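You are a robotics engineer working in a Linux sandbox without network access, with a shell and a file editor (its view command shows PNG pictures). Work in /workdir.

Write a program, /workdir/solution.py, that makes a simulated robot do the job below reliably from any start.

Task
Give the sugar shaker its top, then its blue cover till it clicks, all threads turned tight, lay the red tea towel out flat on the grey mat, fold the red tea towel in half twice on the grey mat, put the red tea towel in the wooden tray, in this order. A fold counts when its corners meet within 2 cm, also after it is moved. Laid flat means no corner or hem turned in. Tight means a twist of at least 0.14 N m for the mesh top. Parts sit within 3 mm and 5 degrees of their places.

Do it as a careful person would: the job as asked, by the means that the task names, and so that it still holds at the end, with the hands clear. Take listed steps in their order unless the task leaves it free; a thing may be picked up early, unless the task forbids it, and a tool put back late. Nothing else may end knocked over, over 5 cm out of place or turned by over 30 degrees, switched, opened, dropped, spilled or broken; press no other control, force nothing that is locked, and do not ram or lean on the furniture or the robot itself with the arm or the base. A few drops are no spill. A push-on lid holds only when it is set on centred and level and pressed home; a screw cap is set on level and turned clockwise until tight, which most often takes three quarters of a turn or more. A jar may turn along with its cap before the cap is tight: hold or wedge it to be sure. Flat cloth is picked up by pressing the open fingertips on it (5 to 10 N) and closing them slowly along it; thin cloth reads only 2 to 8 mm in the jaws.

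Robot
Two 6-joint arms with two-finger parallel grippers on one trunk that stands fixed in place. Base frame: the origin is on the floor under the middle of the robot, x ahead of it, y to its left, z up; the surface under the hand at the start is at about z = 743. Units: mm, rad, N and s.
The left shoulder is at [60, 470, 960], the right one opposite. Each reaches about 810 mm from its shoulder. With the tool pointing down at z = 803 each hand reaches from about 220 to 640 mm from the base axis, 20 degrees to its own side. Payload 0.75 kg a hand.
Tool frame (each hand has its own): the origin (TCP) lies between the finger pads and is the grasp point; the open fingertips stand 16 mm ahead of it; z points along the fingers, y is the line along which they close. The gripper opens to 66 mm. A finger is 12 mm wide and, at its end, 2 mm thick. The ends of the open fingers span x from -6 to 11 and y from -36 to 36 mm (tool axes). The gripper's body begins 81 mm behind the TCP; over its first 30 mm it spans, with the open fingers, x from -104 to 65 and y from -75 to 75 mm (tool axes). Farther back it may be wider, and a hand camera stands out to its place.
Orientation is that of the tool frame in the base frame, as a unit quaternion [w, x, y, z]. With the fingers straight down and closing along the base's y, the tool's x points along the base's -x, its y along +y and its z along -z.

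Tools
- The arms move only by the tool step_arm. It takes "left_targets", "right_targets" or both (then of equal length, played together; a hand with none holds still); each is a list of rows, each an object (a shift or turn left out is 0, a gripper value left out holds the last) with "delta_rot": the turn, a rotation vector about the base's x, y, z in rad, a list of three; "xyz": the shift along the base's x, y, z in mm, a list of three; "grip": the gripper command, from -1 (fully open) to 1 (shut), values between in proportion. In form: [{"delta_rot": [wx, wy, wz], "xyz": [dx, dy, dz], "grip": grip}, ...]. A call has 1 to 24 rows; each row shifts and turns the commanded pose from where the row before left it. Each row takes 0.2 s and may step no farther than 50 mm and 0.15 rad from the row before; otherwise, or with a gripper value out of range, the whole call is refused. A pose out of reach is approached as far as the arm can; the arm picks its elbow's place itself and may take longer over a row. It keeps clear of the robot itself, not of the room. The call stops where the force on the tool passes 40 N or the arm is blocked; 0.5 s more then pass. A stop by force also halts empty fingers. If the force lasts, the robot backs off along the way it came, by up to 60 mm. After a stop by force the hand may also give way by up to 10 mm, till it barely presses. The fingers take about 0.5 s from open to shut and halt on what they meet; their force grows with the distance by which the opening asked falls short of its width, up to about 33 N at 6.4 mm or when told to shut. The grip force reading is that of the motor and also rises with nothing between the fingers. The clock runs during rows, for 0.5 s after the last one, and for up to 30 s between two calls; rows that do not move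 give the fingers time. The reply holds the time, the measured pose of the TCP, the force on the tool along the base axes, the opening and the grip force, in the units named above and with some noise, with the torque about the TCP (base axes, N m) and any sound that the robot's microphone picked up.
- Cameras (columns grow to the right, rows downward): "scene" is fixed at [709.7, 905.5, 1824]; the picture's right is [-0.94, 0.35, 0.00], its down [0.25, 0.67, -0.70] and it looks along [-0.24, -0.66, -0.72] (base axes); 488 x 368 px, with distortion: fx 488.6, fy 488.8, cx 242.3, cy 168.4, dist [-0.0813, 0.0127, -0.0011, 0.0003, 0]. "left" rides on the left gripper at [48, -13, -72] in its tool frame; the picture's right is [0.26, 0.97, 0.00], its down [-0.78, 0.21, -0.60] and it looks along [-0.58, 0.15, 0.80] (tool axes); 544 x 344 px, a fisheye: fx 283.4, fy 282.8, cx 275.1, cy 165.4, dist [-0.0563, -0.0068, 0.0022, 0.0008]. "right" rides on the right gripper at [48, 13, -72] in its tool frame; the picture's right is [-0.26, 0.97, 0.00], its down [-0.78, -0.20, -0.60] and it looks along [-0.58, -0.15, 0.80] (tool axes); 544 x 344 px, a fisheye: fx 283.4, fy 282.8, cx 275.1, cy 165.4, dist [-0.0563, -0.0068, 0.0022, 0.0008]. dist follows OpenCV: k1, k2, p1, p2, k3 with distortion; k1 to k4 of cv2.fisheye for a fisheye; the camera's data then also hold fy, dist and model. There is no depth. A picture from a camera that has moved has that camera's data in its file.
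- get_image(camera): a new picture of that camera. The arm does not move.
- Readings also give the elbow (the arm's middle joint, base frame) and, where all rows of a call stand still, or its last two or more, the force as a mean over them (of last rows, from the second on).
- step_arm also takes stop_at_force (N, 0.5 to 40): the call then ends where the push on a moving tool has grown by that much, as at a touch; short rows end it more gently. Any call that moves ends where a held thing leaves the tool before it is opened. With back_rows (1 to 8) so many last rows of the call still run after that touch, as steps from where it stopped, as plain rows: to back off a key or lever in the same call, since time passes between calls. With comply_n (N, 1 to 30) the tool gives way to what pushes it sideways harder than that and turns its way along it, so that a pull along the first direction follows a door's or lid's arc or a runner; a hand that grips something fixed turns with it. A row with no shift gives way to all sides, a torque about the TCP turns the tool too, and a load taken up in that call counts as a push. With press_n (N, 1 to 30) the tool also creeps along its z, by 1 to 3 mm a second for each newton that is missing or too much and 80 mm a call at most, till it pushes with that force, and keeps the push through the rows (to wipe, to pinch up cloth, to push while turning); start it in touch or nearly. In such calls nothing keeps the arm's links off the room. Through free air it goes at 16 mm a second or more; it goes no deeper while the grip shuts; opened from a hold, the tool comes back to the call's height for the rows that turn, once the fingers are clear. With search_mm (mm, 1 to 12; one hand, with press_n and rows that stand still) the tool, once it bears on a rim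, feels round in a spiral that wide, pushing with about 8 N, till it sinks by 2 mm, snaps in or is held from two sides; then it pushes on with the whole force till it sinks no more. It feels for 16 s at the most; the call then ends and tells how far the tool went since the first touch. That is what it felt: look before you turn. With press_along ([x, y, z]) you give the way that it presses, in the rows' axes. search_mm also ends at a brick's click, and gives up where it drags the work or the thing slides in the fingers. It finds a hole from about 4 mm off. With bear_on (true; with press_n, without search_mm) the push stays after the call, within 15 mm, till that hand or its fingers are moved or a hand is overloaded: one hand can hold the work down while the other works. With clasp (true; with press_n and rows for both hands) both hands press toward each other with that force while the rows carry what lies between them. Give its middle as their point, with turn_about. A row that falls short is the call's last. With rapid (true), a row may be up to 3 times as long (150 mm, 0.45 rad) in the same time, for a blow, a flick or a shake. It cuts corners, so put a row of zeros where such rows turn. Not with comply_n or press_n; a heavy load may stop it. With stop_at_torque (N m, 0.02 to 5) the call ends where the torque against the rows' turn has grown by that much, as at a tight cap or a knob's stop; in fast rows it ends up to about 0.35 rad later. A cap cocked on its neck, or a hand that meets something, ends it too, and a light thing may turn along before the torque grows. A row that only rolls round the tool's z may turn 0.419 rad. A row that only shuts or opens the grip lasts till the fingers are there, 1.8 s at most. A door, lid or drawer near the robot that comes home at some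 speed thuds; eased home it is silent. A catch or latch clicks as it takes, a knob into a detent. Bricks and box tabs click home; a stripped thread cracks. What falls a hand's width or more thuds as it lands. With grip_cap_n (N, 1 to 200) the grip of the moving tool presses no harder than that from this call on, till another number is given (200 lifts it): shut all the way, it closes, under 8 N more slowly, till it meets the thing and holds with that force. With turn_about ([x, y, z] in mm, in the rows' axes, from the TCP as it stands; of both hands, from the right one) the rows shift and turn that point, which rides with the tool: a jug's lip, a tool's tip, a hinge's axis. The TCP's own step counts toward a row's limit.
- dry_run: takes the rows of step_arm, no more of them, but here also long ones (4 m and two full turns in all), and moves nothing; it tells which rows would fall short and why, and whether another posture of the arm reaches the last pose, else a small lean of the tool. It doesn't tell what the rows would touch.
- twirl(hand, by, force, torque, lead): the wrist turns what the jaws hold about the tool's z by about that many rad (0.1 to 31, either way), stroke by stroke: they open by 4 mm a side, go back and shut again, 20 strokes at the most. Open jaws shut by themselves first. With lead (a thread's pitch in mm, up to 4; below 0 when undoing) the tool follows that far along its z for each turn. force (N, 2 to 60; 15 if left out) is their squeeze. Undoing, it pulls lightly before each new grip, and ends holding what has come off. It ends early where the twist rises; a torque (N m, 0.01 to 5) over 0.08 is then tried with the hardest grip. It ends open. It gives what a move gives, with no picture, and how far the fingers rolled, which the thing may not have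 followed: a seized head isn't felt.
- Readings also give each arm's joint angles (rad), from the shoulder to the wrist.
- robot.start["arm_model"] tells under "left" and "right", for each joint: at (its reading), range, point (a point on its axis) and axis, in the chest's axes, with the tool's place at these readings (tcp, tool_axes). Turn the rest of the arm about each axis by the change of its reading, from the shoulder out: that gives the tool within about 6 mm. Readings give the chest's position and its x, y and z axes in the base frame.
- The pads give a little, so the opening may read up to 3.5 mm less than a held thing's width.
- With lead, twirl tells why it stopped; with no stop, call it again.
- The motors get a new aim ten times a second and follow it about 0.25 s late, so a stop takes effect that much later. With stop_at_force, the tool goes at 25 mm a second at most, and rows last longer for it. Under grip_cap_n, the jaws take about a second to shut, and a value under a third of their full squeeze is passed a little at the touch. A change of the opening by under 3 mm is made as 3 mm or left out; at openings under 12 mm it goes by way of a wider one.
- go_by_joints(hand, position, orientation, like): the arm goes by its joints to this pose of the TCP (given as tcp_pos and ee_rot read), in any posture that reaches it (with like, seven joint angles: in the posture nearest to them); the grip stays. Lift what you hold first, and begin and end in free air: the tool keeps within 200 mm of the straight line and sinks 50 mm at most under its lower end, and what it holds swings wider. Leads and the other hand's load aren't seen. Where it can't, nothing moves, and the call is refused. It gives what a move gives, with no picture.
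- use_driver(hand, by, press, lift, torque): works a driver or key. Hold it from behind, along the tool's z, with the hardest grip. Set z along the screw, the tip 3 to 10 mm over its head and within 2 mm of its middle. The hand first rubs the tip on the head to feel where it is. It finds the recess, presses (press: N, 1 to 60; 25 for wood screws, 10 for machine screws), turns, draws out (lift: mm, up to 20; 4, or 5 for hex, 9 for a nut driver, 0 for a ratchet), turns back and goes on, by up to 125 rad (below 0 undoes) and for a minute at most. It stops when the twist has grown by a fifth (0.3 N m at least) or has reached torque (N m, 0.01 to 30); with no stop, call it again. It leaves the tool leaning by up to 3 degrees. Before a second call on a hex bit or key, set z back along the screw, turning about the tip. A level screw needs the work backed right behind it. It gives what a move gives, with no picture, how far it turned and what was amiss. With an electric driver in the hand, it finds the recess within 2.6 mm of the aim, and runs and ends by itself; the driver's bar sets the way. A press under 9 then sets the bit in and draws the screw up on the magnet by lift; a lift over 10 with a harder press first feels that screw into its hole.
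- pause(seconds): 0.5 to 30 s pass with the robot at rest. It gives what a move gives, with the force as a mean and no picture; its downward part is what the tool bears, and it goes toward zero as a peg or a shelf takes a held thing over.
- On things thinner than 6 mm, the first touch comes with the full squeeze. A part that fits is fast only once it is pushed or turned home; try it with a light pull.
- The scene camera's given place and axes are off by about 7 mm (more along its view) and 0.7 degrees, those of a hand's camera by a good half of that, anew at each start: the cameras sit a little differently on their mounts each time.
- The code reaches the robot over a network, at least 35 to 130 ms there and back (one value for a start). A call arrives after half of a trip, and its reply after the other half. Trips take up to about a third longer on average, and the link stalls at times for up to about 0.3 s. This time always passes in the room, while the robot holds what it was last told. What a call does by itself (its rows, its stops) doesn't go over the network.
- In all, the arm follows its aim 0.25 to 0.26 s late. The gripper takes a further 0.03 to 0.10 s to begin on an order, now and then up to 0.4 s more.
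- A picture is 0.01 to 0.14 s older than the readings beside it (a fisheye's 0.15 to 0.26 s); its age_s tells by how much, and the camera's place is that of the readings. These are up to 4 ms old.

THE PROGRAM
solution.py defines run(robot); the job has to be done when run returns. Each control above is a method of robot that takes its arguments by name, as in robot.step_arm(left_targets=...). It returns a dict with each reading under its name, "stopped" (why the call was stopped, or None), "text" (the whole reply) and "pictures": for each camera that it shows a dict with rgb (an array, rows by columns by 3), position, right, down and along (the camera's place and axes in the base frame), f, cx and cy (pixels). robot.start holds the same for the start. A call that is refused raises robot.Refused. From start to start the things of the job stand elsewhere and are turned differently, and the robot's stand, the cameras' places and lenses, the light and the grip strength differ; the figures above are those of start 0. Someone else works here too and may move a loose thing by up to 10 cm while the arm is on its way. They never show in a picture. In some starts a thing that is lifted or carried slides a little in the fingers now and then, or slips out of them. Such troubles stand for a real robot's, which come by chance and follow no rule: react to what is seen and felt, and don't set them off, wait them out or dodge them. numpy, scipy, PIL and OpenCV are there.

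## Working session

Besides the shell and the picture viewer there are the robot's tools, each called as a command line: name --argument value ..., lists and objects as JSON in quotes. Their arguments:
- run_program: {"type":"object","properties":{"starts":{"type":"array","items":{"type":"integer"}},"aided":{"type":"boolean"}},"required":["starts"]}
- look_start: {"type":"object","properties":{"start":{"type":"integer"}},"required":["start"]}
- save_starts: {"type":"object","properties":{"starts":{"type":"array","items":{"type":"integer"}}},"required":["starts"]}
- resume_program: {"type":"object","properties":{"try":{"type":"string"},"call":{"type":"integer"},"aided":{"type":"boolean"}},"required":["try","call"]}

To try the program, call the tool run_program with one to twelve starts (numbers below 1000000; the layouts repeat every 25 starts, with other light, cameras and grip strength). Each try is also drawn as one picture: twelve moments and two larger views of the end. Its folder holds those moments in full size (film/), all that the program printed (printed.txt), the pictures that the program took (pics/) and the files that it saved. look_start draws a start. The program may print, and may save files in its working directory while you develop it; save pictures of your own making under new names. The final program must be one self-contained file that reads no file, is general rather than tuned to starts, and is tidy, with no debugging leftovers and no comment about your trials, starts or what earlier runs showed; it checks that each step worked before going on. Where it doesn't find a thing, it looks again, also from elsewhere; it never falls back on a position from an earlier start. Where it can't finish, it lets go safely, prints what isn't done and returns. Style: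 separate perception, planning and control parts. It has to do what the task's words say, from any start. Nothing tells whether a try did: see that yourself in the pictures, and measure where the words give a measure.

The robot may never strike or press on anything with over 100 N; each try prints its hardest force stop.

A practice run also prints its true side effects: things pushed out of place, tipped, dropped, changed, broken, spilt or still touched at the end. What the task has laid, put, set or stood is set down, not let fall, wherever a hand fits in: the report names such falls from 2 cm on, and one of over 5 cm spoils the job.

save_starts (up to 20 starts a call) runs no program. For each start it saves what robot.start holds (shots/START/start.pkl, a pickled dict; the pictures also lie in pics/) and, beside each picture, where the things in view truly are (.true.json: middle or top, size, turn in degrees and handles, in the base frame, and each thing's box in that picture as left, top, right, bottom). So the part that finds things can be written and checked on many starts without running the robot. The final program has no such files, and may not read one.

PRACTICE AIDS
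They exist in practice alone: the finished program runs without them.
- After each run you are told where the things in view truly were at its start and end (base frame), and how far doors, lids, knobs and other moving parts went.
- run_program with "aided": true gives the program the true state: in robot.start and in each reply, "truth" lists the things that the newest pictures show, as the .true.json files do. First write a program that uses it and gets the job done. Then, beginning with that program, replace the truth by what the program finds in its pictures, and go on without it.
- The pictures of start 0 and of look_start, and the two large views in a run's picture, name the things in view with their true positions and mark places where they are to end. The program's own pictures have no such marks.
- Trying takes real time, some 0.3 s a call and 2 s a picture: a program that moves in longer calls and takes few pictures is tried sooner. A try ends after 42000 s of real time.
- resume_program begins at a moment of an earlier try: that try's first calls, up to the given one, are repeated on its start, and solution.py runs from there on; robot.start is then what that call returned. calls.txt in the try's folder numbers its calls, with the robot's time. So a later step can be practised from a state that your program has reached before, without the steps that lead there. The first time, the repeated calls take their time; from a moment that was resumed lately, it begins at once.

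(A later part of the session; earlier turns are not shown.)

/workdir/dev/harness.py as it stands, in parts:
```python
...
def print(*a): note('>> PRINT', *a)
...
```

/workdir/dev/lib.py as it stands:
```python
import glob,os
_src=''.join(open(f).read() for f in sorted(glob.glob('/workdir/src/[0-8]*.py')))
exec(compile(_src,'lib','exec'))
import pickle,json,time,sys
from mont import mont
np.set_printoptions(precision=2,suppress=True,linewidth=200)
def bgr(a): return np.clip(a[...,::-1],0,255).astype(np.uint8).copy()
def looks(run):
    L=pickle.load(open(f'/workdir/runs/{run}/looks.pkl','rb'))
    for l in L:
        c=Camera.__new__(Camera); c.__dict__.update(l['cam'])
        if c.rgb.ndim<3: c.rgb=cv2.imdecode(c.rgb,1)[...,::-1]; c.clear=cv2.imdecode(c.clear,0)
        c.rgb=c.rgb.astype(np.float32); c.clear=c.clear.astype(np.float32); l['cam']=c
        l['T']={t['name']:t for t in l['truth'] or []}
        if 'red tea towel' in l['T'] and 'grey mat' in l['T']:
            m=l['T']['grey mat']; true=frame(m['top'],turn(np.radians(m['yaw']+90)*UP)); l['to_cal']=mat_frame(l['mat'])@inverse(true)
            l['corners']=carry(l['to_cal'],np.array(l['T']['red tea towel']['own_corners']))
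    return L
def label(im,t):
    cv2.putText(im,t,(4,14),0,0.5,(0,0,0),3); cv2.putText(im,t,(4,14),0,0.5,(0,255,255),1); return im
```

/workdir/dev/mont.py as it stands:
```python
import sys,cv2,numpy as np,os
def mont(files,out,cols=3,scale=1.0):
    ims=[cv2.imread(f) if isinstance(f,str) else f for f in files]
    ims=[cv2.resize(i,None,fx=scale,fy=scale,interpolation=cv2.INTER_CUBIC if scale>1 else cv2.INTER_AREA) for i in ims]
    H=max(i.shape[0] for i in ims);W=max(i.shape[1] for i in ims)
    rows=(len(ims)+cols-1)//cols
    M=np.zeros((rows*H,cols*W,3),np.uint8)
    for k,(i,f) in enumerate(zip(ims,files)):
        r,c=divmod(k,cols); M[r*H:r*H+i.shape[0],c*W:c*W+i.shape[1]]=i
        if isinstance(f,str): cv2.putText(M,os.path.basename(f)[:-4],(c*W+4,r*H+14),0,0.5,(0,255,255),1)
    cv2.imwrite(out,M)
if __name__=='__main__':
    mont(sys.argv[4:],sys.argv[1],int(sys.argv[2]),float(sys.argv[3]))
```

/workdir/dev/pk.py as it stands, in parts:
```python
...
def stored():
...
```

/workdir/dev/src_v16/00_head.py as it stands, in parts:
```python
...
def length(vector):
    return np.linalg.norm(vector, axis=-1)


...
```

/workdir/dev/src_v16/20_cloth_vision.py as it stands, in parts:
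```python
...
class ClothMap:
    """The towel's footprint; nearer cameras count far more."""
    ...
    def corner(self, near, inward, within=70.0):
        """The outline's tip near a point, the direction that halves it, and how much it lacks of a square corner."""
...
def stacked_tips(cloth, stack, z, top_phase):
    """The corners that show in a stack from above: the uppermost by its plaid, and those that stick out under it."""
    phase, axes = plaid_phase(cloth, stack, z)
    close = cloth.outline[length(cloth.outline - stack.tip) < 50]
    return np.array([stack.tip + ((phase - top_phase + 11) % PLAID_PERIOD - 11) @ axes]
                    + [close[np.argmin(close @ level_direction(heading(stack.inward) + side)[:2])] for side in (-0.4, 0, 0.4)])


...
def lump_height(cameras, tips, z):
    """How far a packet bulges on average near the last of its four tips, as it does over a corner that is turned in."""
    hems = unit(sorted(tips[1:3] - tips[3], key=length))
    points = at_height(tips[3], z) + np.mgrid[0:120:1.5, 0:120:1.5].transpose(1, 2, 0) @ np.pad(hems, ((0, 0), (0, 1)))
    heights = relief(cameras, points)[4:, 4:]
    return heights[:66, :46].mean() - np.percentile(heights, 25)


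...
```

```bash
cd /workdir && cat src/65_shaker.py
```

```text
# ======================================================================================
# Planning: finding and moving the shaker's parts
# ======================================================================================

def carrying_height(part):
    """Low, yet so high that a part that slips falls clear of the fingers and is not dragged over."""
    return max(30.0, part.grip_depth + 15) * UP


def foot_at(rig, part, point):
    """The place of the part's foot when it stands at this point of the table or the mat."""
    local = carry(inverse(mat_frame(rig.calibration.mat)), at_height(point, 0))
    return at_height(point, part.level + (MAT_Z if np.all(np.abs(local[:2]) < MAT_SIZE / 2 + 10) else TABLE_Z))


def work_place(rig):
    """A place on the mat that both hands reach from straight above."""
    return np.array([rig.calibration.mat[0] - MAT_SIZE[0] / 2 + 55, 0.0, MAT_Z])


def staging_place(rig, hand):
    mat = rig.calibration.mat
    return np.array([work_place(rig)[0] + 50, np.clip(SIDE[hand] * 150, mat[1] - 195, mat[1] + 195), MAT_Z])


def relay_place(rig):
    return work_place(rig) + [115.0, 0.0, 0.0]


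def upright(arm, point):
    return tool_pose(np.zeros(3), arm.bearing(point))


def search_targets(rig, parts, hints):
    """Where to look for a part: the hints, what the scene camera suggests, then the rest of the table."""
    yield from hints
    retire(rig, HANDS)
    scene = rig.look("scene")
    for pair in zip(*(spot_part([scene], part, TABLE_AREA)[:2] for part in (TOP if parts[0] is CAN else parts[0], parts[0]))):
        yield from pair
    for x, y in itertools.product((660.0, 420.0), (-300.0, 300.0, -100.0, 100.0, -500.0, 500.0)):
        yield np.array([x, y, TABLE_Z])


def find_part(rig, parts, hints):
    """Looks for one of the parts; gives which it is and the place of its foot."""
    searched = []
    for target in search_targets(rig, parts, hints):
        if any(length((target - done)[:2]) < 90 for done in searched):
            continue
        for _ in range(2):
            hand = nearest_hand(rig, target)
            if rig.arms[hand].distance(target) > 830:
                break
            searched.append(target)
            retire(rig, [other(hand)])
            rise(rig, [hand], 890.0)
            cameras = [look_down(rig, {hand: target}, 270.0, swing)[0] for swing in (-0.25, 0.25)]
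            match = match_parts(cameras, parts, target, work_place(rig) if TOP in parts else None)
            if match is None:
                break
            part, target, sure = match
            if sure:
                return part, foot_at(rig, part, target)
    raise Failure(f"the {parts[0].name} was not found")


def measure_part(cameras, part, foot, spread=(4, 4, 1.5)):
    pose, score = fit_part(cameras, part, foot, spread)
    if score < GOOD_FIT:
        raise Failure(f"the {part.name} is not where it was")
    return pose


def grasp_pose(part, foot, axes):
    """The fingers on both sides of a part, their ends its grip depth below its top."""
    axes = axes[:3, :3]
    pad, lowest = axes @ [min(5.0, 0.5 + 15 * abs(axes[2, 0])), 0.0, 9.0], (axes @ [10.0, 0.0, 15.5])[2]
    return frame(at_height(foot - pad, foot[2] + part.height - part.grip_depth - lowest), axes)


def holds_part(arm):
    return 50.0 < arm.opening < 58.0


def seat_in_hand(rig, hand, part, seat):
    """The place of a held part's foot in the tool's frame, measured anew, and its tilt."""
    if not holds_part(rig.arms[hand]):
        raise Failure(f"the {part.name} slipped out of the fingers")
    camera, tool = rig.look(hand, hide_arms=False), rig.arms[hand].pose
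    pose = measure_part([camera], part, carry(tool, seat), (4, 4, 5, 0.04, 0.04))
    return carry(inverse(tool), pose[:3, 3]), np.arccos(pose[2, 2])


def close_on_part(rig, hand, part, foot, axes):
    """Centres the open fingers on the part between them and shuts them; gives its foot in the tool's frame."""
    arm = rig.arms[hand]
    foot = at_height(measure_part([rig.look(hand)], part, foot)[:3, 3], foot[2])
    if pose_gap(arm.pose, grasp_pose(part, foot, axes))[0] > 2.0:
        rig.settle({hand: grasp_pose(part, foot, axes)}, tolerance=2.0, speed=50.0)
    seat = carry(inverse(arm.pose), foot) * [1, 0, 1]
    rig.hold_still([hand], [SHUT, None])
    if not holds_part(arm):
        raise Failure(f"the fingers missed the {part.name}")
    return seat


def grip_part(rig, hand, part, foot, axes, roll=0.0):
    """Takes hold of a part after close looks; gives its foot in the tool's frame, and its shape as it lay."""
    back = -axes[:3, 2]
    clear = part.grip_depth / back[2]
    rig.move({hand: shifted(grasp_pose(part, foot, axes), (clear + 70) * back)}, grip=OPEN, speed=240.0)
    if roll:
        rig.roll(hand, roll)
        axes = axes[:3, :3] @ turn(roll * UP)
    rig.move({hand: shifted(grasp_pose(part, foot, axes), (clear + 14) * back)}, speed=120.0, rest=3)
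    camera = rig.look(hand)
    if part in (TOP, COVER) and lies_overturned(camera, part, foot):
        part = OVERTURNED[part.name]
    foot = at_height(measure_part([camera], part, foot)[:3, 3], foot[2])
    pose = grasp_pose(part, foot, axes)
    if rig.settle({hand: shifted(pose, (clear + 8) * back)}, speed=60.0) < 7:
        rig.move({hand: pose}, speed=60.0, rest=2)
    if pose_gap(rig.arms[hand].pose, pose)[0] > 7:
        raise Failure(f"the fingers did not get round the {part.name}")
    return close_on_part(rig, hand, part, foot, axes), part


def holding(axes, seat, foot):
    """The pose with these axes that brings a held part's foot to a place."""
    return frame(foot - axes[:3, :3] @ seat, axes[:3, :3])


def carry_part(rig, hand, part, route, **options):
    rig.move({hand: route}, **options)
    if not holds_part(rig.arms[hand]):
        raise Failure(f"the {part.name} slipped out of the fingers")
    rig.arms[hand].confirm(route)


def release_part(rig, hand, part):
    arm = rig.arms[hand]
    rig.hold_still([hand], [OPEN])
    back = -arm.pose[:3, 2]
    rig.move({hand: shifted(arm.pose, (part.grip_depth / max(back[2], 0.4) + 20) * back)}, speed=100.0, rest=2)


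def set_down(rig, hand, part, seat, foot):
    axes = rig.arms[hand].pose
    rig.move({hand: holding(axes, seat, foot + 8 * UP)}, speed=80.0, rest=1)
    rig.move({hand: holding(axes, seat, foot - 1.5 * UP)}, speed=40.0, rest=2)
    release_part(rig, hand, part)


def carrying_route(rig, arm, part, foot, goal):
    """Three places, round what lies beside the mat, and the tool's axes at them, with the least lean that reaches them all."""
    near, far = sorted((foot, goal), key=lambda place: place[0])
    mat = rig.calibration.mat
    corner = np.array([min(far[0], mat[0] + 160), mat[1] + SIDE[arm.hand] * 205, max(near[2], far[2])])
    if (far[1] - corner[1]) * (near[1] - corner[1]) > 0:
        corner = (near + far) / 2
    for lean in np.arange(0.0, 1.15, 0.05):
        ends = [arm.bearing(near) + SIDE[arm.hand] * 0.7 * (lean > 0.5), arm.bearing(far)]
        route = [(place, tool_pose(np.zeros(3), azimuth, lean))
                 for place, azimuth in zip((near, corner, far), np.linspace(*ends, 3))]
        if all(arm.reaches(shifted(grasp_pose(part, *station), z * UP)) for station in route for z in (0, 45)):
            return route if near is foot else route[::-1]
    raise Failure(f"the {part.name} is out of reach")


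def move_part(rig, part, foot, goal):
    """Carries a part low over the table, or over the can if that is in the way, and sets it down; both hands may take a turn."""
    if foot[1] * goal[1] < 0 and min(abs(foot[1]), abs(goal[1])) > 25:
        relay = foot_at(rig, part, relay_place(rig))
        move_part(rig, part, foot, relay)
        foot = relay
    hand = nearest_hand(rig, max((foot, goal), key=lambda place: abs(place[1])))
    arm = rig.arms[hand]
    retire(rig, [other(hand)])
    rise(rig, [hand], 890.0)
    first, *route = carrying_route(rig, arm, part, foot, goal)
    passes_can = part in (TOP, COVER) and length(np.linspace(route[0][0], [foot, goal]) - work_place(rig)).min() < 75
    height = (COVER_ON_TOP.level + 25) * UP if passes_can else carrying_height(part)
    seat, part = grip_part(rig, hand, part, *first)
    carry_part(rig, hand, part, shifted(arm.pose, height), speed=100.0)
    carry_part(rig, hand, part, [holding(axes, seat, place + height) for place, axes in route], speed=150.0, rest=3)
    set_down(rig, hand, part, seat_in_hand(rig, hand, part, seat)[0], goal)


def turn_over(rig, hand, part, seat):
    """Passes a part that is held upside down to the other hand, which stands it on the mat."""
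    giver, taker = rig.arms[hand], rig.arms[other(hand)]
    carry_part(rig, hand, part, shifted(giver.pose, 160 * UP), speed=150.0)
    carry_part(rig, hand, part, giver.sweep(facing(hand, relay_place(rig) + 180 * UP, np.pi / 2)), speed=150.0, rest=2)
    axes = tool_pose(np.zeros(3), SIDE[hand] * np.pi / 2, np.pi / 2, SIDE[hand] * np.pi / 2)
    grip = holding(axes, seat, carry(giver.pose, seat - part.height * UP))
    far, near = (shifted(grip, -gap * axes[:3, 2]) for gap in (100.0, 45.0))
    rig.settle({taker.hand: taker.sweep(far) + [near]}, grip=OPEN)
    rig.move({taker.hand: grip}, speed=60.0, rest=1)
    rig.hold_still([taker.hand], [SHUT, None])
    keeper, idle = (taker, giver) if holds_part(taker) else (giver, taker)
    release_part(rig, idle.hand, part)
    rig.move({idle.hand: idle.sweep(rest_pose(idle.hand))})
    place = staging_place(rig, keeper.hand)
    carry_part(rig, keeper.hand, part, keeper.sweep(holding(upright(keeper, place), seat, place + 160 * UP)), speed=150.0)
    set_down(rig, keeper.hand, part, seat, place)


def put_back(rig):
    """Lowers what a hand still holds onto whatever is under it, lets go and lifts the hands."""
    for arm in sorted(rig.arms.values(), key=lambda arm: (holds_part(arm), -arm.pose[2, 2])):
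        if holds_part(arm) and not holds_part(rig.arms[other(arm.hand)]):
            for _ in range(3):
                before = arm.position[2]
                rig.hold_still([arm.hand], [None] * 12, press_n=5.0, press_along=[0.0, 0.0, -1.0])
                if before - arm.position[2] < 4:
                    break
            rig.move({arm.hand: arm.pose})
        if arm.opening < FULL_OPENING - 3:
            rig.hold_still([arm.hand], [OPEN])
        if arm.position[2] < 890:
            rig.move({arm.hand: shifted(arm.pose, -60 * arm.pose[:3, 2])}, speed=100.0)
    rise(rig, HANDS, 900.0)


def stand_up(rig, cover, angle):
    """Stands the fallen shaker on the mat, or lays it there if the hand cannot get behind it; gives the place."""
    middle = cover - 38 * level_direction(angle)
    arm = rig.arms[nearest_hand(rig, middle)]
    hand, goal = arm.hand, staging_place(rig, arm.hand)
    start = tool_pose(middle, angle, -0.45)
    route = [tool_pose(goal + 53 * UP, arm.bearing(goal) - SIDE[hand] * swing, lean)
             for swing, lean in ((0.0, 0.0), (0.95, 0.2), (0.95, np.pi / 2 - 0.45))]
    if not all(arm.reaches(shifted(start, shift)) for shift in (np.zeros(3), -75 * start[:3, 2])):
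        azimuth = min(angle, angle + np.pi, key=lambda azimuth: abs(wrap(azimuth - arm.bearing(middle))))
        start = arm.leaned(middle - 8 * UP, tool_pose(middle, azimuth))
        route = [tip_pose(goal + 20 * UP, turn((arm.bearing(goal) + 0.6 - azimuth) * UP) @ start[:3, :3])]
    retire(rig, [other(hand)])
    rig.move({hand: [arm.leaned(middle + 110 * UP, axes) for axes in (upright(arm, middle), start)]}, grip=OPEN)
    rig.settle({hand: shifted(start, -55 * start[:3, 2])}, speed=100.0)
    rig.move({hand: start}, speed=60.0, rest=1)
    rig.hold_still([hand], [SHUT, None])
    for poses in (shifted(arm.pose, 45 * UP), [shifted(pose, 30 * UP) for pose in route], shifted(route[-1], 5 * UP)):
        carry_part(rig, hand, CAN, poses, speed=100.0)
    put_back(rig)
    return goal


def rescue_shaker(rig):
    """Lets go, and stands the covered shaker up again if it has fallen over near a hand."""
    put_back(rig)
    for target in [arm.position for arm in rig.arms.values() if abs(arm.position[1]) < 560]:
        for _ in range(5):
            cameras = look_twice(rig, nearest_hand(rig, target), target, 270.0)
            fallen = None if match_parts(cameras, [COVER_ON_TOP], target) else spot_fallen_shaker(cameras)
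            if fallen is None:
                break
            target = stand_up(rig, *fallen)


def persist(rig, step, tries, recover=put_back):
    """Runs a step, which is told how many tries have failed, until it works; a picture that defies measuring fails it too."""
    for count in range(tries):
        try:
            return step(count)
        except (Failure, ValueError, cv2.error) as failure:
            print("Setback:", failure)
            with contextlib.suppress(Failure):
                recover(rig)
            if count == tries - 1:
                raise Failure(failure) from failure


def fetch_part(rig, parts, goal, hints=()):
    """Finds one of the parts and stands it at the goal; gives which it is, its foot and where it was found."""
    found, hints = [], list(hints)

    def step(count):
        if count:
            hints[:0] = [arm.position for arm in rig.arms.values() if abs(arm.position[1]) < 560] + found[-1:]
        part, foot = find_part(rig, parts, hints)
        found.append(foot)
        if length((foot - goal)[:2]) > 12:
            move_part(rig, part, foot, foot_at(rig, part, goal))
            foot = foot_at(rig, part, goal)
        return part, foot, found[0]

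    return persist(rig, step, 5, rescue_shaker if COVER_ON_TOP in parts else put_back)


# ======================================================================================
# Planning: assembling the shaker
# ======================================================================================

WOUND_BACK = -2.75
TIGHT_TORQUE = 0.3
SCREWING_LIFT = 48.0
DRIFT_PER_NEWTON = 0.38


def swung(arm, point):
    """The tool's axes after the whole arm has swung to a point, which leaves the wrist's roll as it is."""
    return turn((arm.bearing(point) - arm.bearing(arm.position)) * UP) @ arm.pose[:3, :3]


def return_part(rig, hand, part, seat, foot):
    """Takes a part that is held over the shaker back to where it stood."""
    arm = rig.arms[hand]
    if holds_part(arm):
        high = MAT_Z + COVER_ON_TOP.level + 40
        places = at_height(carry(arm.pose, seat), high), at_height(foot, high), foot + carrying_height(part)
        rig.move({hand: [holding(swung(arm, place), seat, place) for place in places]}, speed=150.0)


def set_on(rig, hand, part, foot, base, base_foot, roll=0.0):
    """Takes a part from straight above and sets it centred on the base part; gives its foot in the tool's frame."""
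    arm = rig.arms[hand]
    seat, shape = grip_part(rig, hand, part, foot, upright(arm, foot), roll)
    if shape is not part:
        turn_over(rig, hand, part, seat)
        raise Failure(f"the {part.name} lay upside down")
    axes, mouth = swung(arm, base_foot), base_foot + base.height * UP
    sideways = axes[:3, 1] * np.sign(axes[:3, 1] @ (foot - mouth))
    try:
        carry_part(rig, hand, part, holding(axes, seat, at_height(foot, mouth[2] + 30)), speed=150.0)
        cameras = []
        for side in (1, -1):
            carry_part(rig, hand, part, holding(axes, seat, mouth + 35 * UP + 68 * side * sideways - 8 * axes[:3, 0]),
                       speed=150.0, rest=3)
            cameras.append(rig.look(hand))
            cameras[-1].mask(carry(arm.pose, seat) + [32 * level_direction(angle) + z * UP for angle in np.arange(0, 6.2, 0.4)
                                                      for z in (-3, part.height + 3)])
        mouth = measure_part(cameras, base, base_foot, (8, 8, 1.5))[:3, 3] + base.height * UP
        carry_part(rig, hand, part, holding(axes, seat, mouth + 25 * UP), speed=120.0, rest=3)
        seat, tilt = seat_in_hand(rig, hand, part, seat)
        if tilt > 0.14 or length(seat[:2]) > 5:
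            raise Failure(f"the {part.name} slid in the fingers")
    except Failure:
        return_part(rig, hand, part, seat, foot)
        raise
    rig.settle({hand: holding(axes, seat, mouth + 8 * UP)}, tolerance=1.0, speed=60.0)
    rig.move({hand: holding(axes, seat, mouth - 4 * UP)}, speed=30.0)
    return seat


def steady_can(rig, helper, axis):
    """Takes the lifted can from the side; gives the poses by which the hand can leave again."""
    grip = frame(at_height(axis, MAT_Z + SCREWING_LIFT + 36), facing(helper, np.zeros(3), 1.5)[:3, :3])
    grip = shifted(grip, -4 * grip[:3, 2])
    ready = shifted(grip, -85 * grip[:3, 2])
    away = shifted(ready, [0, SIDE[helper] * 60, 110])
    rig.move({helper: [away, ready]}, grip=OPEN, speed=240.0)
    rig.settle({helper: shifted(grip, -50 * grip[:3, 2])}, tolerance=2.0, speed=100.0)
    rig.move({helper: grip}, speed=80.0)
    rig.hold_still([helper], [SHUT, None])
    return [ready, away]


def screwing_stroke(rig, hand, seat):
    """Takes a new hold of the top and turns it; gives its foot in the tool's frame and whether it is tight."""
    arm = rig.arms[hand]
    foot, place = carry(arm.pose, seat), arm.position
    rig.hold_still([hand], [OPEN])
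    rig.roll(hand, WOUND_BACK - arm.joints[5])
    rig.move({hand: frame(place, arm.pose[:3, :3])}, speed=50.0, rest=2)
    foot = measure_part([rig.look(hand, hide_arms=False)], TOP, foot, (3, 3, 5, 0.04, 0.04))[:3, 3]
    rig.settle({hand: grasp_pose(TOP, foot, upright(arm, foot)[:3, :3] @ turn(WOUND_BACK * UP))}, tolerance=2.0, speed=50.0)
    seat = carry(inverse(arm.pose), foot) * [1, 0, 1]
    rig.hold_still([hand], [SHUT, None])
    if not holds_part(arm):
        raise Failure("the fingers missed the mesh top")
    rig.roll(hand, -2 * WOUND_BACK, 0.15, stop_at_torque=TIGHT_TORQUE / 2)
    for _ in range(40):
        if arm.moment[2] > TIGHT_TORQUE or arm.joints[5] > -WOUND_BACK - 0.1:
            break
        rig.roll(hand, 0.03)
    return seat, arm.moment[2] > TIGHT_TORQUE


def screw_on_top(rig, base, foot, hints):
    """Starts the top on the standing can, lifts both, and turns it tight while the other hand holds the can."""
    hand, helper = "right", "left"
    arm, staging = rig.arms[hand], staging_place(rig, hand)
    if base is CAN:
        seat = set_on(rig, hand, TOP, fetch_part(rig, [TOP], staging, hints)[1], CAN, foot, WOUND_BACK)
    else:
        retire(rig, [helper])
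        seat = grip_part(rig, hand, TOP, foot, upright(arm, foot), WOUND_BACK)[0]
    rig.hold_still([hand], [None] * 3, press_n=6.0)
    rig.roll(hand, -2 * WOUND_BACK, 0.25, press_n=6.0)
    carry_part(rig, hand, TOP, shifted(arm.pose, SCREWING_LIFT * UP), speed=80.0, rest=2)
    way_out = steady_can(rig, helper, carry(arm.pose, seat))
    caught, tight = holds_part(rig.arms[helper]), False
    for _ in range(3 * caught):
        seat, tight = screwing_stroke(rig, hand, seat)
        if tight:
            break
    rig.hold_still([helper], [OPEN])
    rig.move({helper: way_out})
    if not caught:
        return_part(rig, hand, TOP, seat, staging)
    if not tight:
        raise Failure("the mesh top did not screw tight")
    foot = foot_at(rig, TOP_ON_CAN, foot)
    set_down(rig, hand, TOP, seat_in_hand(rig, hand, TOP, seat)[0], foot)
    pose = measure_part([rig.look(hand)], TOP, foot, (4, 4, 5, 0.04, 0.04))
    if pose[2, 3] > foot[2] + 4.5:
        raise Failure("the mesh top does not sit down on the can")
    return foot_at(rig, TOP_ON_CAN, pose[:3, 3])


def press_till_click(rig, hand, foot):
    """Presses the cover's middle with two fingertips, harder and harder, till it is heard to click."""
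    arm, face = rig.arms[hand], foot + COVER.height * UP
    axes, outward = upright(arm, face), level_direction(arm.bearing(face))
    rig.settle({hand: tip_pose(face + 12 * UP, axes)}, grip=grip_for(30.0), speed=80.0)
    rig.move({hand: tip_pose(face - UP, axes)}, speed=40.0)
    for force in (10.0, 15.0, 20.0, 25.0, 30.0):
        rows = [{"xyz": (-DRIFT_PER_NEWTON * 5.0 / 2 * outward).tolist()}] * 2 + [{"xyz": [0.0, 0.0, 0.0]}] * 3
        rig.send({hand: rows}, press_n=force)
        if rig.clicked:
            break
    rig.move({hand: arm.pose})
    rig.move({hand: shifted(arm.pose, 25 * UP)}, speed=80.0)
    rig.hold_still([hand], [OPEN])


def click_on_cover(rig, base, foot):
    hand = "left"
    arm = rig.arms[hand]
    if base is TOP_ON_CAN:
        cover = fetch_part(rig, [COVER], staging_place(rig, hand))[1]
        rig.clicked = False
        seat = set_on(rig, hand, COVER, cover, TOP, foot)
    else:
        retire(rig, [other(hand)])
        rig.clicked = False
        seat = grip_part(rig, hand, COVER_ON_TOP, foot, upright(arm, foot), 1.2)[0]
    rig.hold_still([hand], [None] * 4, press_n=8.0)
    foot = foot_at(rig, COVER_ON_TOP, carry(arm.pose, seat))
    rig.move({hand: arm.pose})
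    release_part(rig, hand, COVER)
    if not rig.clicked:
        foot = measure_part([rig.look(hand)], COVER, foot + UP, (4, 4, 5, 0.04, 0.04))[:3, 3]
        press_till_click(rig, hand, foot)
    if not rig.clicked:
        raise Failure("the blue cover did not click")
    return foot_at(rig, COVER_ON_TOP, foot)


def assemble_shaker(rig):
    """Assembles the shaker on the mat and stands it where its can was found."""
    place = work_place(rig)
    _, can, home = fetch_part(rig, [CAN], place)

    def shaker(parts, foot, count):
        """Its uppermost part and that part's foot; after a setback it is looked for and brought back."""
        return fetch_part(rig, parts, place, [place])[:2] if count else (parts[0], foot)

    try:
        top = persist(rig, lambda count: screw_on_top(rig, *shaker([CAN, TOP_ON_CAN], can, count),
                                                      [staging_place(rig, hand) for hand in HANDS[::-1] if count] + [home]), 8)
        persist(rig, lambda count: click_on_cover(rig, *shaker([TOP_ON_CAN, COVER_ON_TOP], top, count)), 8)
    finally:
        fetch_part(rig, [COVER_ON_TOP, TOP_ON_CAN, CAN], home, [place])
```

```bash
cd /workdir/dev && grep -h "SURVEY  " ../runs/08[456]_*/log.txt | sed 's/TRUE.*top/top/' | cut -c1-140; cat tuckstat.py; grep -h -B3 "smooth_towel FLAT" ../runs/08[456]_*/log.txt | grep SURVEY | sed 's/.*top/top/' | awk '{print $2,$4}' | sort | uniq -c
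```

```text
[152 242s] >> SURVEY  [4, -1, 2, 2] [[144.0, 154.0], [201.0, 209.0]] top 764.0 open 0.26 spread 15.7
[182 299s] >> SURVEY  [6, 2, 5, 2] [[135.0, 152.0], [205.0, 210.0]] top 762.0 open 0.26 spread 15.5
[208 338s] >> SURVEY  [6, 1, 2, 3] [[133.0, 142.0], [204.0, 203.0]] top 766.0 open 0.26 spread 17.8
[356 580s] >> SURVEY  [6, 2, 0, 3] [[140.0, 147.0], [208.0, 207.0]] top 759.0 open 0.27 spread 9.6
[161 258s] >> SURVEY  [1, 0, -3, 0] [[138.0, 156.0], [207.0, 208.0]] top 762.0 open 0.25 spread 10.6
[185 297s] >> SURVEY  [3, 1, 3, 2] [[136.0, 146.0], [199.0, 202.0]] top 765.0 open 0.26 spread 8.6
[167 261s] >> SURVEY  [1, 2, 2, 0] [[143.0, 153.0], [209.0, 206.0]] top 762.0 open 0.26 spread 6.2
[199 312s] >> SURVEY  [4, 1, 4, 0] [[202.0, 230.0], [103.0, 145.0]] top 782.0 open 0.24 spread 8.3
[176 280s] >> SURVEY  [5, 1, 1, 3] [[143.0, 148.0], [209.0, 215.0]] top 763.0 open 0.26 spread 13.0
[201 322s] >> SURVEY  [6, 2, 2, 2] [[140.0, 141.0], [203.0, 209.0]] top 765.0 open 0.27 spread 16.6
[357 574s] >> SURVEY  [4, 4, -1, 0] [[135.0, 154.0], [201.0, 217.0]] top 764.0 open 0.26 spread 27.8
[189 313s] >> SURVEY  [1, 3, 3, 1] [[143.0, 158.0], [194.0, 210.0]] top 766.0 open 0.25 spread 16.6
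[214 351s] >> SURVEY  [1, 2, 3, 4] [[137.0, 143.0], [198.0, 211.0]] top 773.0 open 0.24 spread 15.4
[277 465s] >> SURVEY  [2, 3, -3, 1] [[143.0, 155.0], [208.0, 216.0]] top 762.0 open 0.25 spread 7.5
[309 519s] >> SURVEY  [3, -3, -3, 0] [[211.0, 220.0], [134.0, 126.0]] top 767.0 open 0.26 spread 11.4
[206 329s] >> SURVEY  [3, 0, -4, 2] [[142.0, 153.0], [207.0, 216.0]] top 758.0 open 0.27 spread 8.7
[239 382s] >> SURVEY  [4, -3, -3, 5] [[209.0, 196.0], [144.0, 132.0]] top 762.0 open 0.27 spread 7.7
[262 439s] >> SURVEY  [8, 0, 0, 2] [[139.0, 156.0], [204.0, 210.0]] top 764.0 open 0.26 spread 12.8
[294 491s] >> SURVEY  [1, 5, 1, 1] [[216.0, 218.0], [135.0, 140.0]] top 764.0 open 0.26 spread 10.9
[221 355s] >> SURVEY  [1, 3, 1, 1] [[143.0, 154.0], [207.0, 212.0]] top 760.0 open 0.27 spread 11.9
[257 413s] >> SURVEY  [6, -4, -2, 3] [[205.0, 199.0], [133.0, 142.0]] top 772.0 open 0.25 spread 6.2
[194 306s] >> SURVEY  [-1, 4, 2, 1] [[147.0, 160.0], [208.0, 209.0]] top 764.0 open 0.26 spread 13.9
[232 365s] >> SURVEY  [1, -1, 0, 0] [[201.0, 239.0], [97.0, 145.0]] top 781.0 open 0.23 spread 12.0
[273 461s] >> SURVEY  [0, 4, 2, 1] [[143.0, 150.0], [207.0, 217.0]] top 761.0 open 0.26 spread 9.9
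[305 514s] >> SURVEY  [5, 4, 1, 11] [[199.0, 231.0], [111.0, 136.0]] top 783.0 open 0.24 spread 9.7
[175 273s] >> SURVEY  [8, 3, 2, 0] [[143.0, 158.0], [197.0, 216.0]] top 767.0 open 0.26 spread 13.7
[198 308s] >> SURVEY  [5, -1, 2, 2] [[142.0, 146.0], [200.0, 212.0]] top 768.0 open 0.25 spread 21.5
[357 570s] >> SURVEY  [6, 4, 8, 1] [[143.0, 149.0], [204.0, 202.0]] top 757.0 open 0.27 spread 7.3
[394 627s] >> SURVEY  [3, -1, 11, 3] [[195.0, 196.0], [143.0, 142.0]] top 762.0 open 0.26 spread 5.7
[191 326s] >> SURVEY  [9, 2, 1, 1] [[141.0, 154.0], [202.0, 215.0]] top 765.0 open 0.26 spread 17.9
[351 593s] >> SURVEY  [7, 2, 2, 1] [[136.0, 151.0], [205.0, 212.0]] top 759.0 open 0.27 spread 10.6
[387 652s] >> SURVEY  [1, 5, 13, 5] [[191.0, 210.0], [132.0, 138.0]] top 778.0 open 0.25 spread 9.7
[199 328s] >> SURVEY  [14, 1, 1, 1] [[142.0, 157.0], [195.0, 209.0]] top 768.0 open 0.25 spread 15.3
[312 519s] >> SURVEY  [-3, 1, 0, -1] [[174.0, 213.0], [390.0, 295.0]] top 786.0 open 0.58 spread 412.8
[455 768s] >> SURVEY  [0, -1, 1, 1] [[147.0, 155.0], [206.0, 209.0]] top 763.0 open 0.25 spread 9.3
[136 201s] >> SURVEY  [4, 4, 6, 4] [[208.0, 221.0], [295.0, 371.0]] top 781.0 open 0.66 spread 387.4
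[300 484s] >> SURVEY  [1, -1, 2, 1] [[145.0, 152.0], [206.0, 211.0]] top 759.0 open 0.27 spread 11.4
[332 535s] >> SURVEY  [3, -2, 19, 1] [[191.0, 217.0], [135.0, 132.0]] top 765.0 open 0.26 spread 10.4
[156 254s] >> SURVEY  [8, 2, 5, 2] [[137.0, 149.0], [204.0, 212.0]] top 761.0 open 0.26 spread 15.3
[341 564s] >> SURVEY  [7, 1, 1, 1] [[138.0, 154.0], [202.0, 209.0]] top 765.0 open 0.26 spread 13.2
[374 617s] >> SURVEY  [2, 1, -1, 1] [[207.0, 205.0], [142.0, 144.0]] top 767.0 open 0.26 spread 11.2
[220 355s] >> SURVEY  [7, 2, 1, 3] [[136.0, 151.0], [206.0, 209.0]] top 761.0 open 0.26 spread 13.0
[253 411s] >> SURVEY  [1, -4, 0, 8] [[208.0, 222.0], [125.0, 146.0]] top 782.0 open 0.25 spread 14.1
[361 618s] >> SURVEY  [17, 2, -2, 1] [[144.0, 150.0], [186.0, 212.0]] top 770.0 open 0.27 spread 67.0
[384 656s] >> SURVEY  [2, 2, 9, 2] [[124.0, 143.0], [205.0, 211.0]] top 769.0 open 0.26 spread 65.8
[101 164s] >> SURVEY  [0, -4, 17, 6] [[148.0, 47.0], [307.0, 266.0]] top 783.0 open 0.28 spread 306.9
[271 443s] >> SURVEY  [8, 1, 0, 1] [[136.0, 154.0], [209.0, 215.0]] top 765.0 open 0.26 spread 14.4
[440 730s] >> SURVEY  [7, 4, 2, 1] [[139.0, 154.0], [201.0, 209.0]] top 766.0 open 0.26 spread 17.0
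[472 780s] >> SURVEY  [1, 3, 22, 2] [[209.0, 212.0], [143.0, 119.0]] top 769.0 open 0.27 spread 14.7
[178 280s] >> SURVEY  [1, -1, 2, 1] [[146.0, 155.0], [205.0, 213.0]] top 767.0 open 0.26 spread 12.4
[210 331s] >> SURVEY  [1, -2, 16, 8] [[211.0, 192.0], [140.0, 122.0]] top 762.0 open 0.27 spread 13.0
[166 261s] >> SURVEY  [4, 1, 2, 2] [[142.0, 153.0], [209.0, 211.0]] top 761.0 open 0.26 spread 6.8
[203 318s] >> SURVEY  [1, 4, 6, 1] [[216.0, 206.0], [133.0, 133.0]] top 775.0 open 0.25 spread 6.3
[189 308s] >> SURVEY  [3, 1, 4, 4] [[145.0, 151.0], [211.0, 209.0]] top 759.0 open 0.26 spread 24.6
[221 367s] >> SURVEY  [0, 5, 3, 7] [[208.0, 216.0], [134.0, 141.0]] top 769.0 open 0.26 spread 22.0
[306 455s] >> SURVEY  [2, -1, 1, -2] [[277.0, 311.0], [413.0, 212.0]] top 773.0 open 0.66 spread 464.7
[450 706s] >> SURVEY  [7, 2, -4, 1] [[139.0, 156.0], [202.0, 213.0]] top 768.0 open 0.27 spread 22.8
[650 1046s] >> SURVEY  [10, 5, -4, 2] [[132.0, 153.0], [198.0, 213.0]] top 762.0 open 0.26 spread 15.3
[685 1103s] >> SURVEY  [4, 7, 3, -1] [[214.0, 191.0], [140.0, 145.0]] top 773.0 open 0.25 spread 15.7
[893 1448s] >> SURVEY  [9, 3, -4, 2] [[127.0, 153.0], [192.0, 219.0]] top 773.0 open 0.26 spread 55.4
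[1105 1803s] >> SURVEY  [8, -2, -4, 4] [[137.0, 155.0], [206.0, 212.0]] top 767.0 open 0.26 spread 23.8
[485 769s] >> SURVEY  [4, 2, 2, 0] [[143.0, 153.0], [202.0, 206.0]] top 760.0 open 0.26 spread 10.2
[519 830s] >> SURVEY  [4, -3, -1, 3] [[207.0, 214.0], [130.0, 126.0]] top 768.0 open 0.26 spread 12.2
[359 524s] >> SURVEY  [1, 4, 0, 1] [[143.0, 156.0], [208.0, 219.0]] top 766.0 open 0.25 spread 14.5
[391 579s] >> SURVEY  [3, 2, -3, 2] [[216.0, 202.0], [143.0, 110.0]] top 766.0 open 0.26 spread 9.4
[351 539s] >> SURVEY  [0, -1, 1, 1] [[147.0, 153.0], [215.0, 211.0]] top 761.0 open 0.26 spread 16.2
[383 589s] >> SURVEY  [3, -3, 12, 0] [[214.0, 223.0], [129.0, 128.0]] top 770.0 open 0.26 spread 17.3
[391 596s] >> SURVEY  [2, 3, -2, 1] [[141.0, 155.0], [191.0, 207.0]] top 765.0 open 0.25 spread 30.3
[416 639s] >> SURVEY  [2, 0, 3, 2] [[138.0, 146.0], [200.0, 212.0]] top 769.0 open 0.25 spread 30.1
[601 952s] >> SURVEY  [4, 0, 0, 2] [[132.0, 153.0], [199.0, 204.0]] top 763.0 open 0.26 spread 36.9
[627 993s] >> SURVEY  [4, 1, 3, 2] [[135.0, 146.0], [201.0, 211.0]] top 770.0 open 0.26 spread 35.5
[814 1316s] >> SURVEY  [6, 0, -2, 5] [[144.0, 149.0], [211.0, 216.0]] top 765.0 open 0.26 spread 20.9
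[1018 1650s] >> SURVEY  [6, 4, 2, 3] [[141.0, 146.0], [206.0, 208.0]] top 758.0 open 0.26 spread 11.1
[1052 1709s] >> SURVEY  [0, 23, 0, 12] [[209.0, 187.0], [120.0, 143.0]] top 779.0 open 0.25 spread 20.0
[428 655s] >> SURVEY  [2, 2, 11, 2] [[140.0, 147.0], [211.0, 218.0]] top 760.0 open 0.27 spread 10.4
[461 710s] >> SURVEY  [1, 7, 0, 4] [[207.0, 201.0], [131.0, 141.0]] top 775.0 open 0.26 spread 10.1
[331 481s] >> SURVEY  [4, 1, 2, 1] [[139.0, 153.0], [203.0, 213.0]] top 763.0 open 0.27 spread 36.2
[451 680s] >> SURVEY  [-2, 1, -2, 7] [[327.0, 277.0], [409.0, 199.0]] top 777.0 open 0.64 spread 459.5
[825 1301s] >> SURVEY  [5, 1, 1, 0] [[151.0, 162.0], [196.0, 217.0]] top 770.0 open 0.25 spread 30.4
[946 1491s] >> SURVEY  [-1, 1, 15, 7] [[315.0, 277.0], [400.0, 220.0]] top 778.0 open 0.63 spread 458.0
[453 691s] >> SURVEY  [5, 2, 1, 1] [[142.0, 154.0], [210.0, 210.0]] top 761.0 open 0.26 spread 10.0
[485 747s] >> SURVEY  [1, 4, -3, 2] [[214.0, 197.0], [138.0, 124.0]] top 762.0 open 0.27 spread 10.0
[390 623s] >> SURVEY  [1, 1, 1, 2] [[147.0, 153.0], [207.0, 209.0]] top 759.0 open 0.26 spread 9.8
[422 677s] >> SURVEY  [1, 4, 0, 1] [[214.0, 217.0], [140.0, 139.0]] top 763.0 open 0.25 spread 8.5
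[364 552s] >> SURVEY  [5, 3, 1, 1] [[142.0, 157.0], [198.0, 211.0]] top 765.0 open 0.25 spread 28.5
[486 747s] >> SURVEY  [-4, 1, 1, 2] [[280.0, 281.0], [408.0, 216.0]] top 775.0 open 0.66 spread 452.0
[658 1051s] >> SURVEY  [3, 3, 1, 2] [[140.0, 157.0], [187.0, 206.0]] top 767.0 open 0.25 spread 33.1
[801 1310s] >> SURVEY  [5, 3, 9, 8] [[146.0, 144.0], [200.0, 197.0]] top 766.0 open 0.26 spread 14.9
[917 1499s] >> SURVEY  [7, 4, 2, 1] [[310.0, 278.0], [410.0, 200.0]] top 777.0 open 0.66 spread 445.1
[1055 1723s] >> SURVEY  [2, 4, 9, 7] [[137.0, 145.0], [206.0, 205.0]] top 764.0 open 0.25 spread 9.9
[1088 1776s] >> SURVEY  [2, 0, -2, 4] [[207.0, 217.0], [105.0, 135.0]] top 775.0 open 0.26 spread 15.3
from lib import *
import re
# per survey of the spread towel: state of each own corner
cache=pickle.load(open('tuck.pkl','rb')) if os.path.exists('tuck.pkl') else {}
for r in sys.argv[1:]:
  for f in sorted(glob.glob(f'/workdir/runs/{r}_*/log.txt')):
    run=f.split('/')[3]
    if run not in cache:
      L=looks(run); ev=[]; act=''
      for l in open(f):
        if '>>' not in l: continue
        if not l.startswith("["): continue
        call=int(l[1:].split()[0])
        m=re.search(r"flaps (\{.*\})",l)
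        if m: fl=eval(m.group(1)); act='A' if fl['left']>fl['right'] else 'B'
        if '< lay_by_hem' in l and 'FAILED' not in l and act not in ('A','B'): act='N' if '-1' in l.split('lay_by_hem')[1] else 'F'
        if '< stretch_diagonal' in l: act='s'
        if '< draw_over_edges' in l: act='e'
        m=re.search(r'< (unroll|iron)',l)
        if m: act+=m[1][0]
        if 'FLAT' in l: ev.append('=')
        if 'Setback' in l and ev: ev.append('!'); act=''
        if 'SURVEY miss' in l and act:
            ls=[x for x in L if x['call']<=call and x['tag']=='survey'][-4:]
            cm=ClothMap([x['cam'] for x in ls]); c=ls[-1]['corners']; cs=cm.corners()
            row=[]
            for key,k in cs.items():
                i=int(np.argmin(length(c[:,:2]-k.tip))); row.append((key,i,float((c[i,:2]-k.tip)@k.inward),float(length(c[i,:2]-k.tip)),float(cm.depth(c[i:i+1,:2])[0]),float(c[i,2]),float(k.bluntness)))
            ev.append((act,call,row,float(fit_rectangle(cs,TOWEL_SIZE)[1]))); act=''
      cache[run]=ev
    s=''
    for e in cache[run]:
        if isinstance(e,str): s+=e+' '; continue
        s+=e[0]
        for key,i,al,d,dep,z,b in e[2]:
            if dep>6 or d>14: s+=f"[{'F' if key[0]>0 else 'N'}{key[1][0]}{i}{'u' if z<745.5 else 'o'}{d:.0f} b{b:.0f}]"
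            elif b>=6.5: s+=f"[{'F' if key[0]>0 else 'N'}{key[1][0]}{i}? z{z-743:.0f} b{b:.0f}]"
        s+=f"{e[3]:.0f} "
    print(run[:3],run[9:],s,flush=True)
pickle.dump(cache,open('tuck.pkl','wb'))
      3 748.0 1.0
      2 749.0 0.98
      1 749.0 0.99
      8 749.0 1.0
      1 750.0 0.98
      1 750.0 1.0
      1 751.0 0.98
      4 751.0 0.99
      5 751.0 1.0
      1 752.0 0.97
      4 752.0 0.98
      1 752.0 0.99
      4 752.0 1.0
      1 753.0 0.97
      1 753.0 0.98
      2 753.0 0.99
      1 753.0 1.0
      1 754.0 0.98
      1 754.0 0.99
      1 754.0 1.0
      1 756.0 0.96
      1 756.0 0.98
      1 757.0 0.97
      1 757.0 0.99
      1 758.0 0.99
      1 760.0 0.98
      1 762.0 0.99
```

```bash
cd /workdir/dev && cat lib.py; grep -l packets.pkl *.py; python3 -c "
import pickle
p=pickle.load(open('packets.pkl','rb')); print(type(p),len(p)); x=p[0] if isinstance(p,list) else list(p.items())[0]; print(str(x)[:1500])" 2>&1 | tail -20
```

```text
import glob,os
_src=''.join(open(f).read() for f in sorted(glob.glob('/workdir/src/[0-8]*.py')))
exec(compile(_src,'lib','exec'))
import pickle,json,time,sys
from mont import mont
np.set_printoptions(precision=2,suppress=True,linewidth=200)
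def bgr(a): return np.clip(a[...,::-1],0,255).astype(np.uint8).copy()
def looks(run):
    L=pickle.load(open(f'/workdir/runs/{run}/looks.pkl','rb'))
    for l in L:
        c=Camera.__new__(Camera); c.__dict__.update(l['cam'])
        if c.rgb.ndim<3: c.rgb=cv2.imdecode(c.rgb,1)[...,::-1]; c.clear=cv2.imdecode(c.clear,0)
        c.rgb=c.rgb.astype(np.float32); c.clear=c.clear.astype(np.float32); l['cam']=c
        l['T']={t['name']:t for t in l['truth'] or []}
        if 'red tea towel' in l['T'] and 'grey mat' in l['T']:
            m=l['T']['grey mat']; true=frame(m['top'],turn(np.radians(m['yaw']+90)*UP)); l['to_cal']=mat_frame(l['mat'])@inverse(true)
            l['corners']=carry(l['to_cal'],np.array(l['T']['red tea towel']['own_corners']))
    return L
def label(im,t):
    cv2.putText(im,t,(4,14),0,0.5,(0,0,0),3); cv2.putText(im,t,(4,14),0,0.5,(0,255,255),1); return im
mkpk.py
pk.py
        [0, 0, 0]],

       [[1, 1, 1],
        [1, 1, 1],
        [1, 1, 1],
        ...,
        [1, 1, 1],
        [0, 0, 0],
        [0, 0, 0]]], shape=(344, 544, 3), dtype=uint8), 'pose': array([[-8.65267618e-01,  3.64906678e-01,  3.43736913e-01,
         2.95984391e+02],
       [ 5.01267699e-01,  6.38711756e-01,  5.83761926e-01,
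        -7.64581805e+01],
       [-6.53018190e-03,  6.77414503e-01, -7.35572531e-01,
         9.88361069e+02],
       [ 0.00000000e+00,  0.00000000e+00,  0.00000000e+00,
         1.00000000e+00]]), 'focal': array([283.4, 282.8]), 'centre': array([275.1, 165.4]), 'dist': array([-0.0563, -0.0068,  0.0022,  0.0008]), 'fisheye': True, 'clear': array([[0, 0, 0, ..., 0, 0, 0],
       [0, 0, 0, ..., 0, 0, 0],
       [0, 0, 0, ..., 0, 0, 0],
       ...,
       [0, 0, 0, ..., 0, 0
```

```bash
cd /workdir/dev && cat mkpk.py pk.py; ls -la packets.pkl; df -h /workdir | tail -1; ls ../runs | cut -c1-3 | uniq -c | tail -60 | awk '{printf "%s:%s ", $2, $1}'
```

```text
from pk import *
out=[]
def slim(c):
    d=copy.copy(c).__dict__.copy(); d['rgb']=c.rgb.astype(np.uint8); d['clear']=c.clear.astype(np.uint8); return d
f='/workdir/dev/packets.pkl'
if os.path.exists(f): out=pickle.load(open(f,'rb'))
have={p['run'] for p in out}
for pat in sys.argv[1:]:
  for run in runs(pat):
    if run in have: continue
    try:
      for p in packets([run]):
        try: cl=ClothMap(p['far']); cs=list(cl.corners().values())
        except Failure: continue
        d=np.array([-1,1.]) if p['tray'] else np.array([1,1.])
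        cs.sort(key=lambda c:c.tip@d)
        fl=p['flat']; fc=fl.corners()
        out.append(dict(run=run,i=p['i'],cams=[slim(c) for c in p['far']+[p['close']]],tray=p['tray'],phase=p['phase'],corners=p['corners'],tips=[tuple(c) for c in cs],top=p['T'].get('red tea towel',{}).get('top_z')))
    except Exception as e: print(run,e)
pickle.dump(out,open(f,'wb')); print(len(out))
# all packet inspections of runs
from lib import *
from tops import runs
def packets(pats):
    for run in sum([runs(p) for p in pats],[]):
        if not os.path.exists(f'/workdir/runs/{run}/looks.pkl'): continue
        L=looks(run); ph=None; flat=None; pin=None; n=0
        for i,l in enumerate(L):
            if l['tag']=='pin_end' and any(k['tag']=='take_upper_flap' for k in L[:i]):
                flat=ClothMap([k['cam'] for k in L[:i] if k['tag']=='survey'][-4:]); ph=plaid_phase(flat,flat.corners()[-1,'right'],745)[0]; pin=l['cam']; n=0
            if l['tag']=='inspect_packet' and L[i-1]['tag']=='survey' and flat is not None:
                yield dict(run=run,i=i,close=l['cam'],far=[L[i-2]['cam'],L[i-1]['cam']],flat=flat,phase=ph,pin=pin,tray=n>0,corners=l.get('corners'),T=l['T'])
                n+=1
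def stored():
    P=pickle.load(open('/workdir/dev/packets.pkl','rb'))
    for p in P:
        cams=[]
        for d in p['cams']:
            c=Camera.__new__(Camera); c.__dict__.update(d); c.rgb=c.rgb.astype(np.float32); c.clear=c.clear.astype(np.float32); cams.append(c)
        c=p['corners']
        yield dict(p,cams=cams,tips=[Corner(*t) for t in p['tips']],true=None if c is None else length(c[:,None]-c).max())
-rw-r--r-- 1 agent agent 357376981 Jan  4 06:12 packets.pkl
/dev/vda        252G   13G   69G  16% /
064:12 065:12 066:12 067:1 068:1 069:12 070:12 072:1 073:1 074:1 075:1 076:12 077:1 078:1 079:1 080:1 081:1 082:1 083:1 084:12 085:12 086:12 087:1 088:1 089:1 090:1 091:1 092:1 093:1 094:1 095:1 096:1 097:1 098:1 099:1 100:12 101:1 102:1 103:1 104:1 105:1 106:1 107:1 108:12 109:1 110:1 111:1 112:1 113:1 114:12 115:1 116:1 117:1 118:1 119:1 120:1 121:1 122:1 123:6 124:6 
```

```bash
cd /workdir/dev && timeout 550 python3 mkpk.py 086 2>&1 | tail -3; cat > insp.py <<'E'
from pk import *
rows=[]
for p in stored():
    if p['true'] is None: continue
    z0=745.0 if p['tray'] else 743.0
    whole=ClothMap(p['cams'][:2]); tips=np.array([c.tip for c in p['tips']]); stack=p['tips'][-1]
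    try:
        cloth=ClothMap(p['cams'][2:],z0+7); free=stacked_tips(cloth,cloth.corner(stack.tip,stack.inward),z0+9,p['phase']); gap=length(free[:,None]-free).max()
        lump=lump_height(p['cams'],tips,z0)
    except Exception as e: print('x',e); continue
    d=np.sort([length(a-b) for a,b in itertools.combinations(tips,2)])
    rows.append((p['run'],p['i'],p['tray'],p['true'],gap,lump,whole.share,d,p['top']))
pickle.dump(rows,open('insp.pkl','wb'))
E
timeout 560 python3 insp.py
```

```text
159
```

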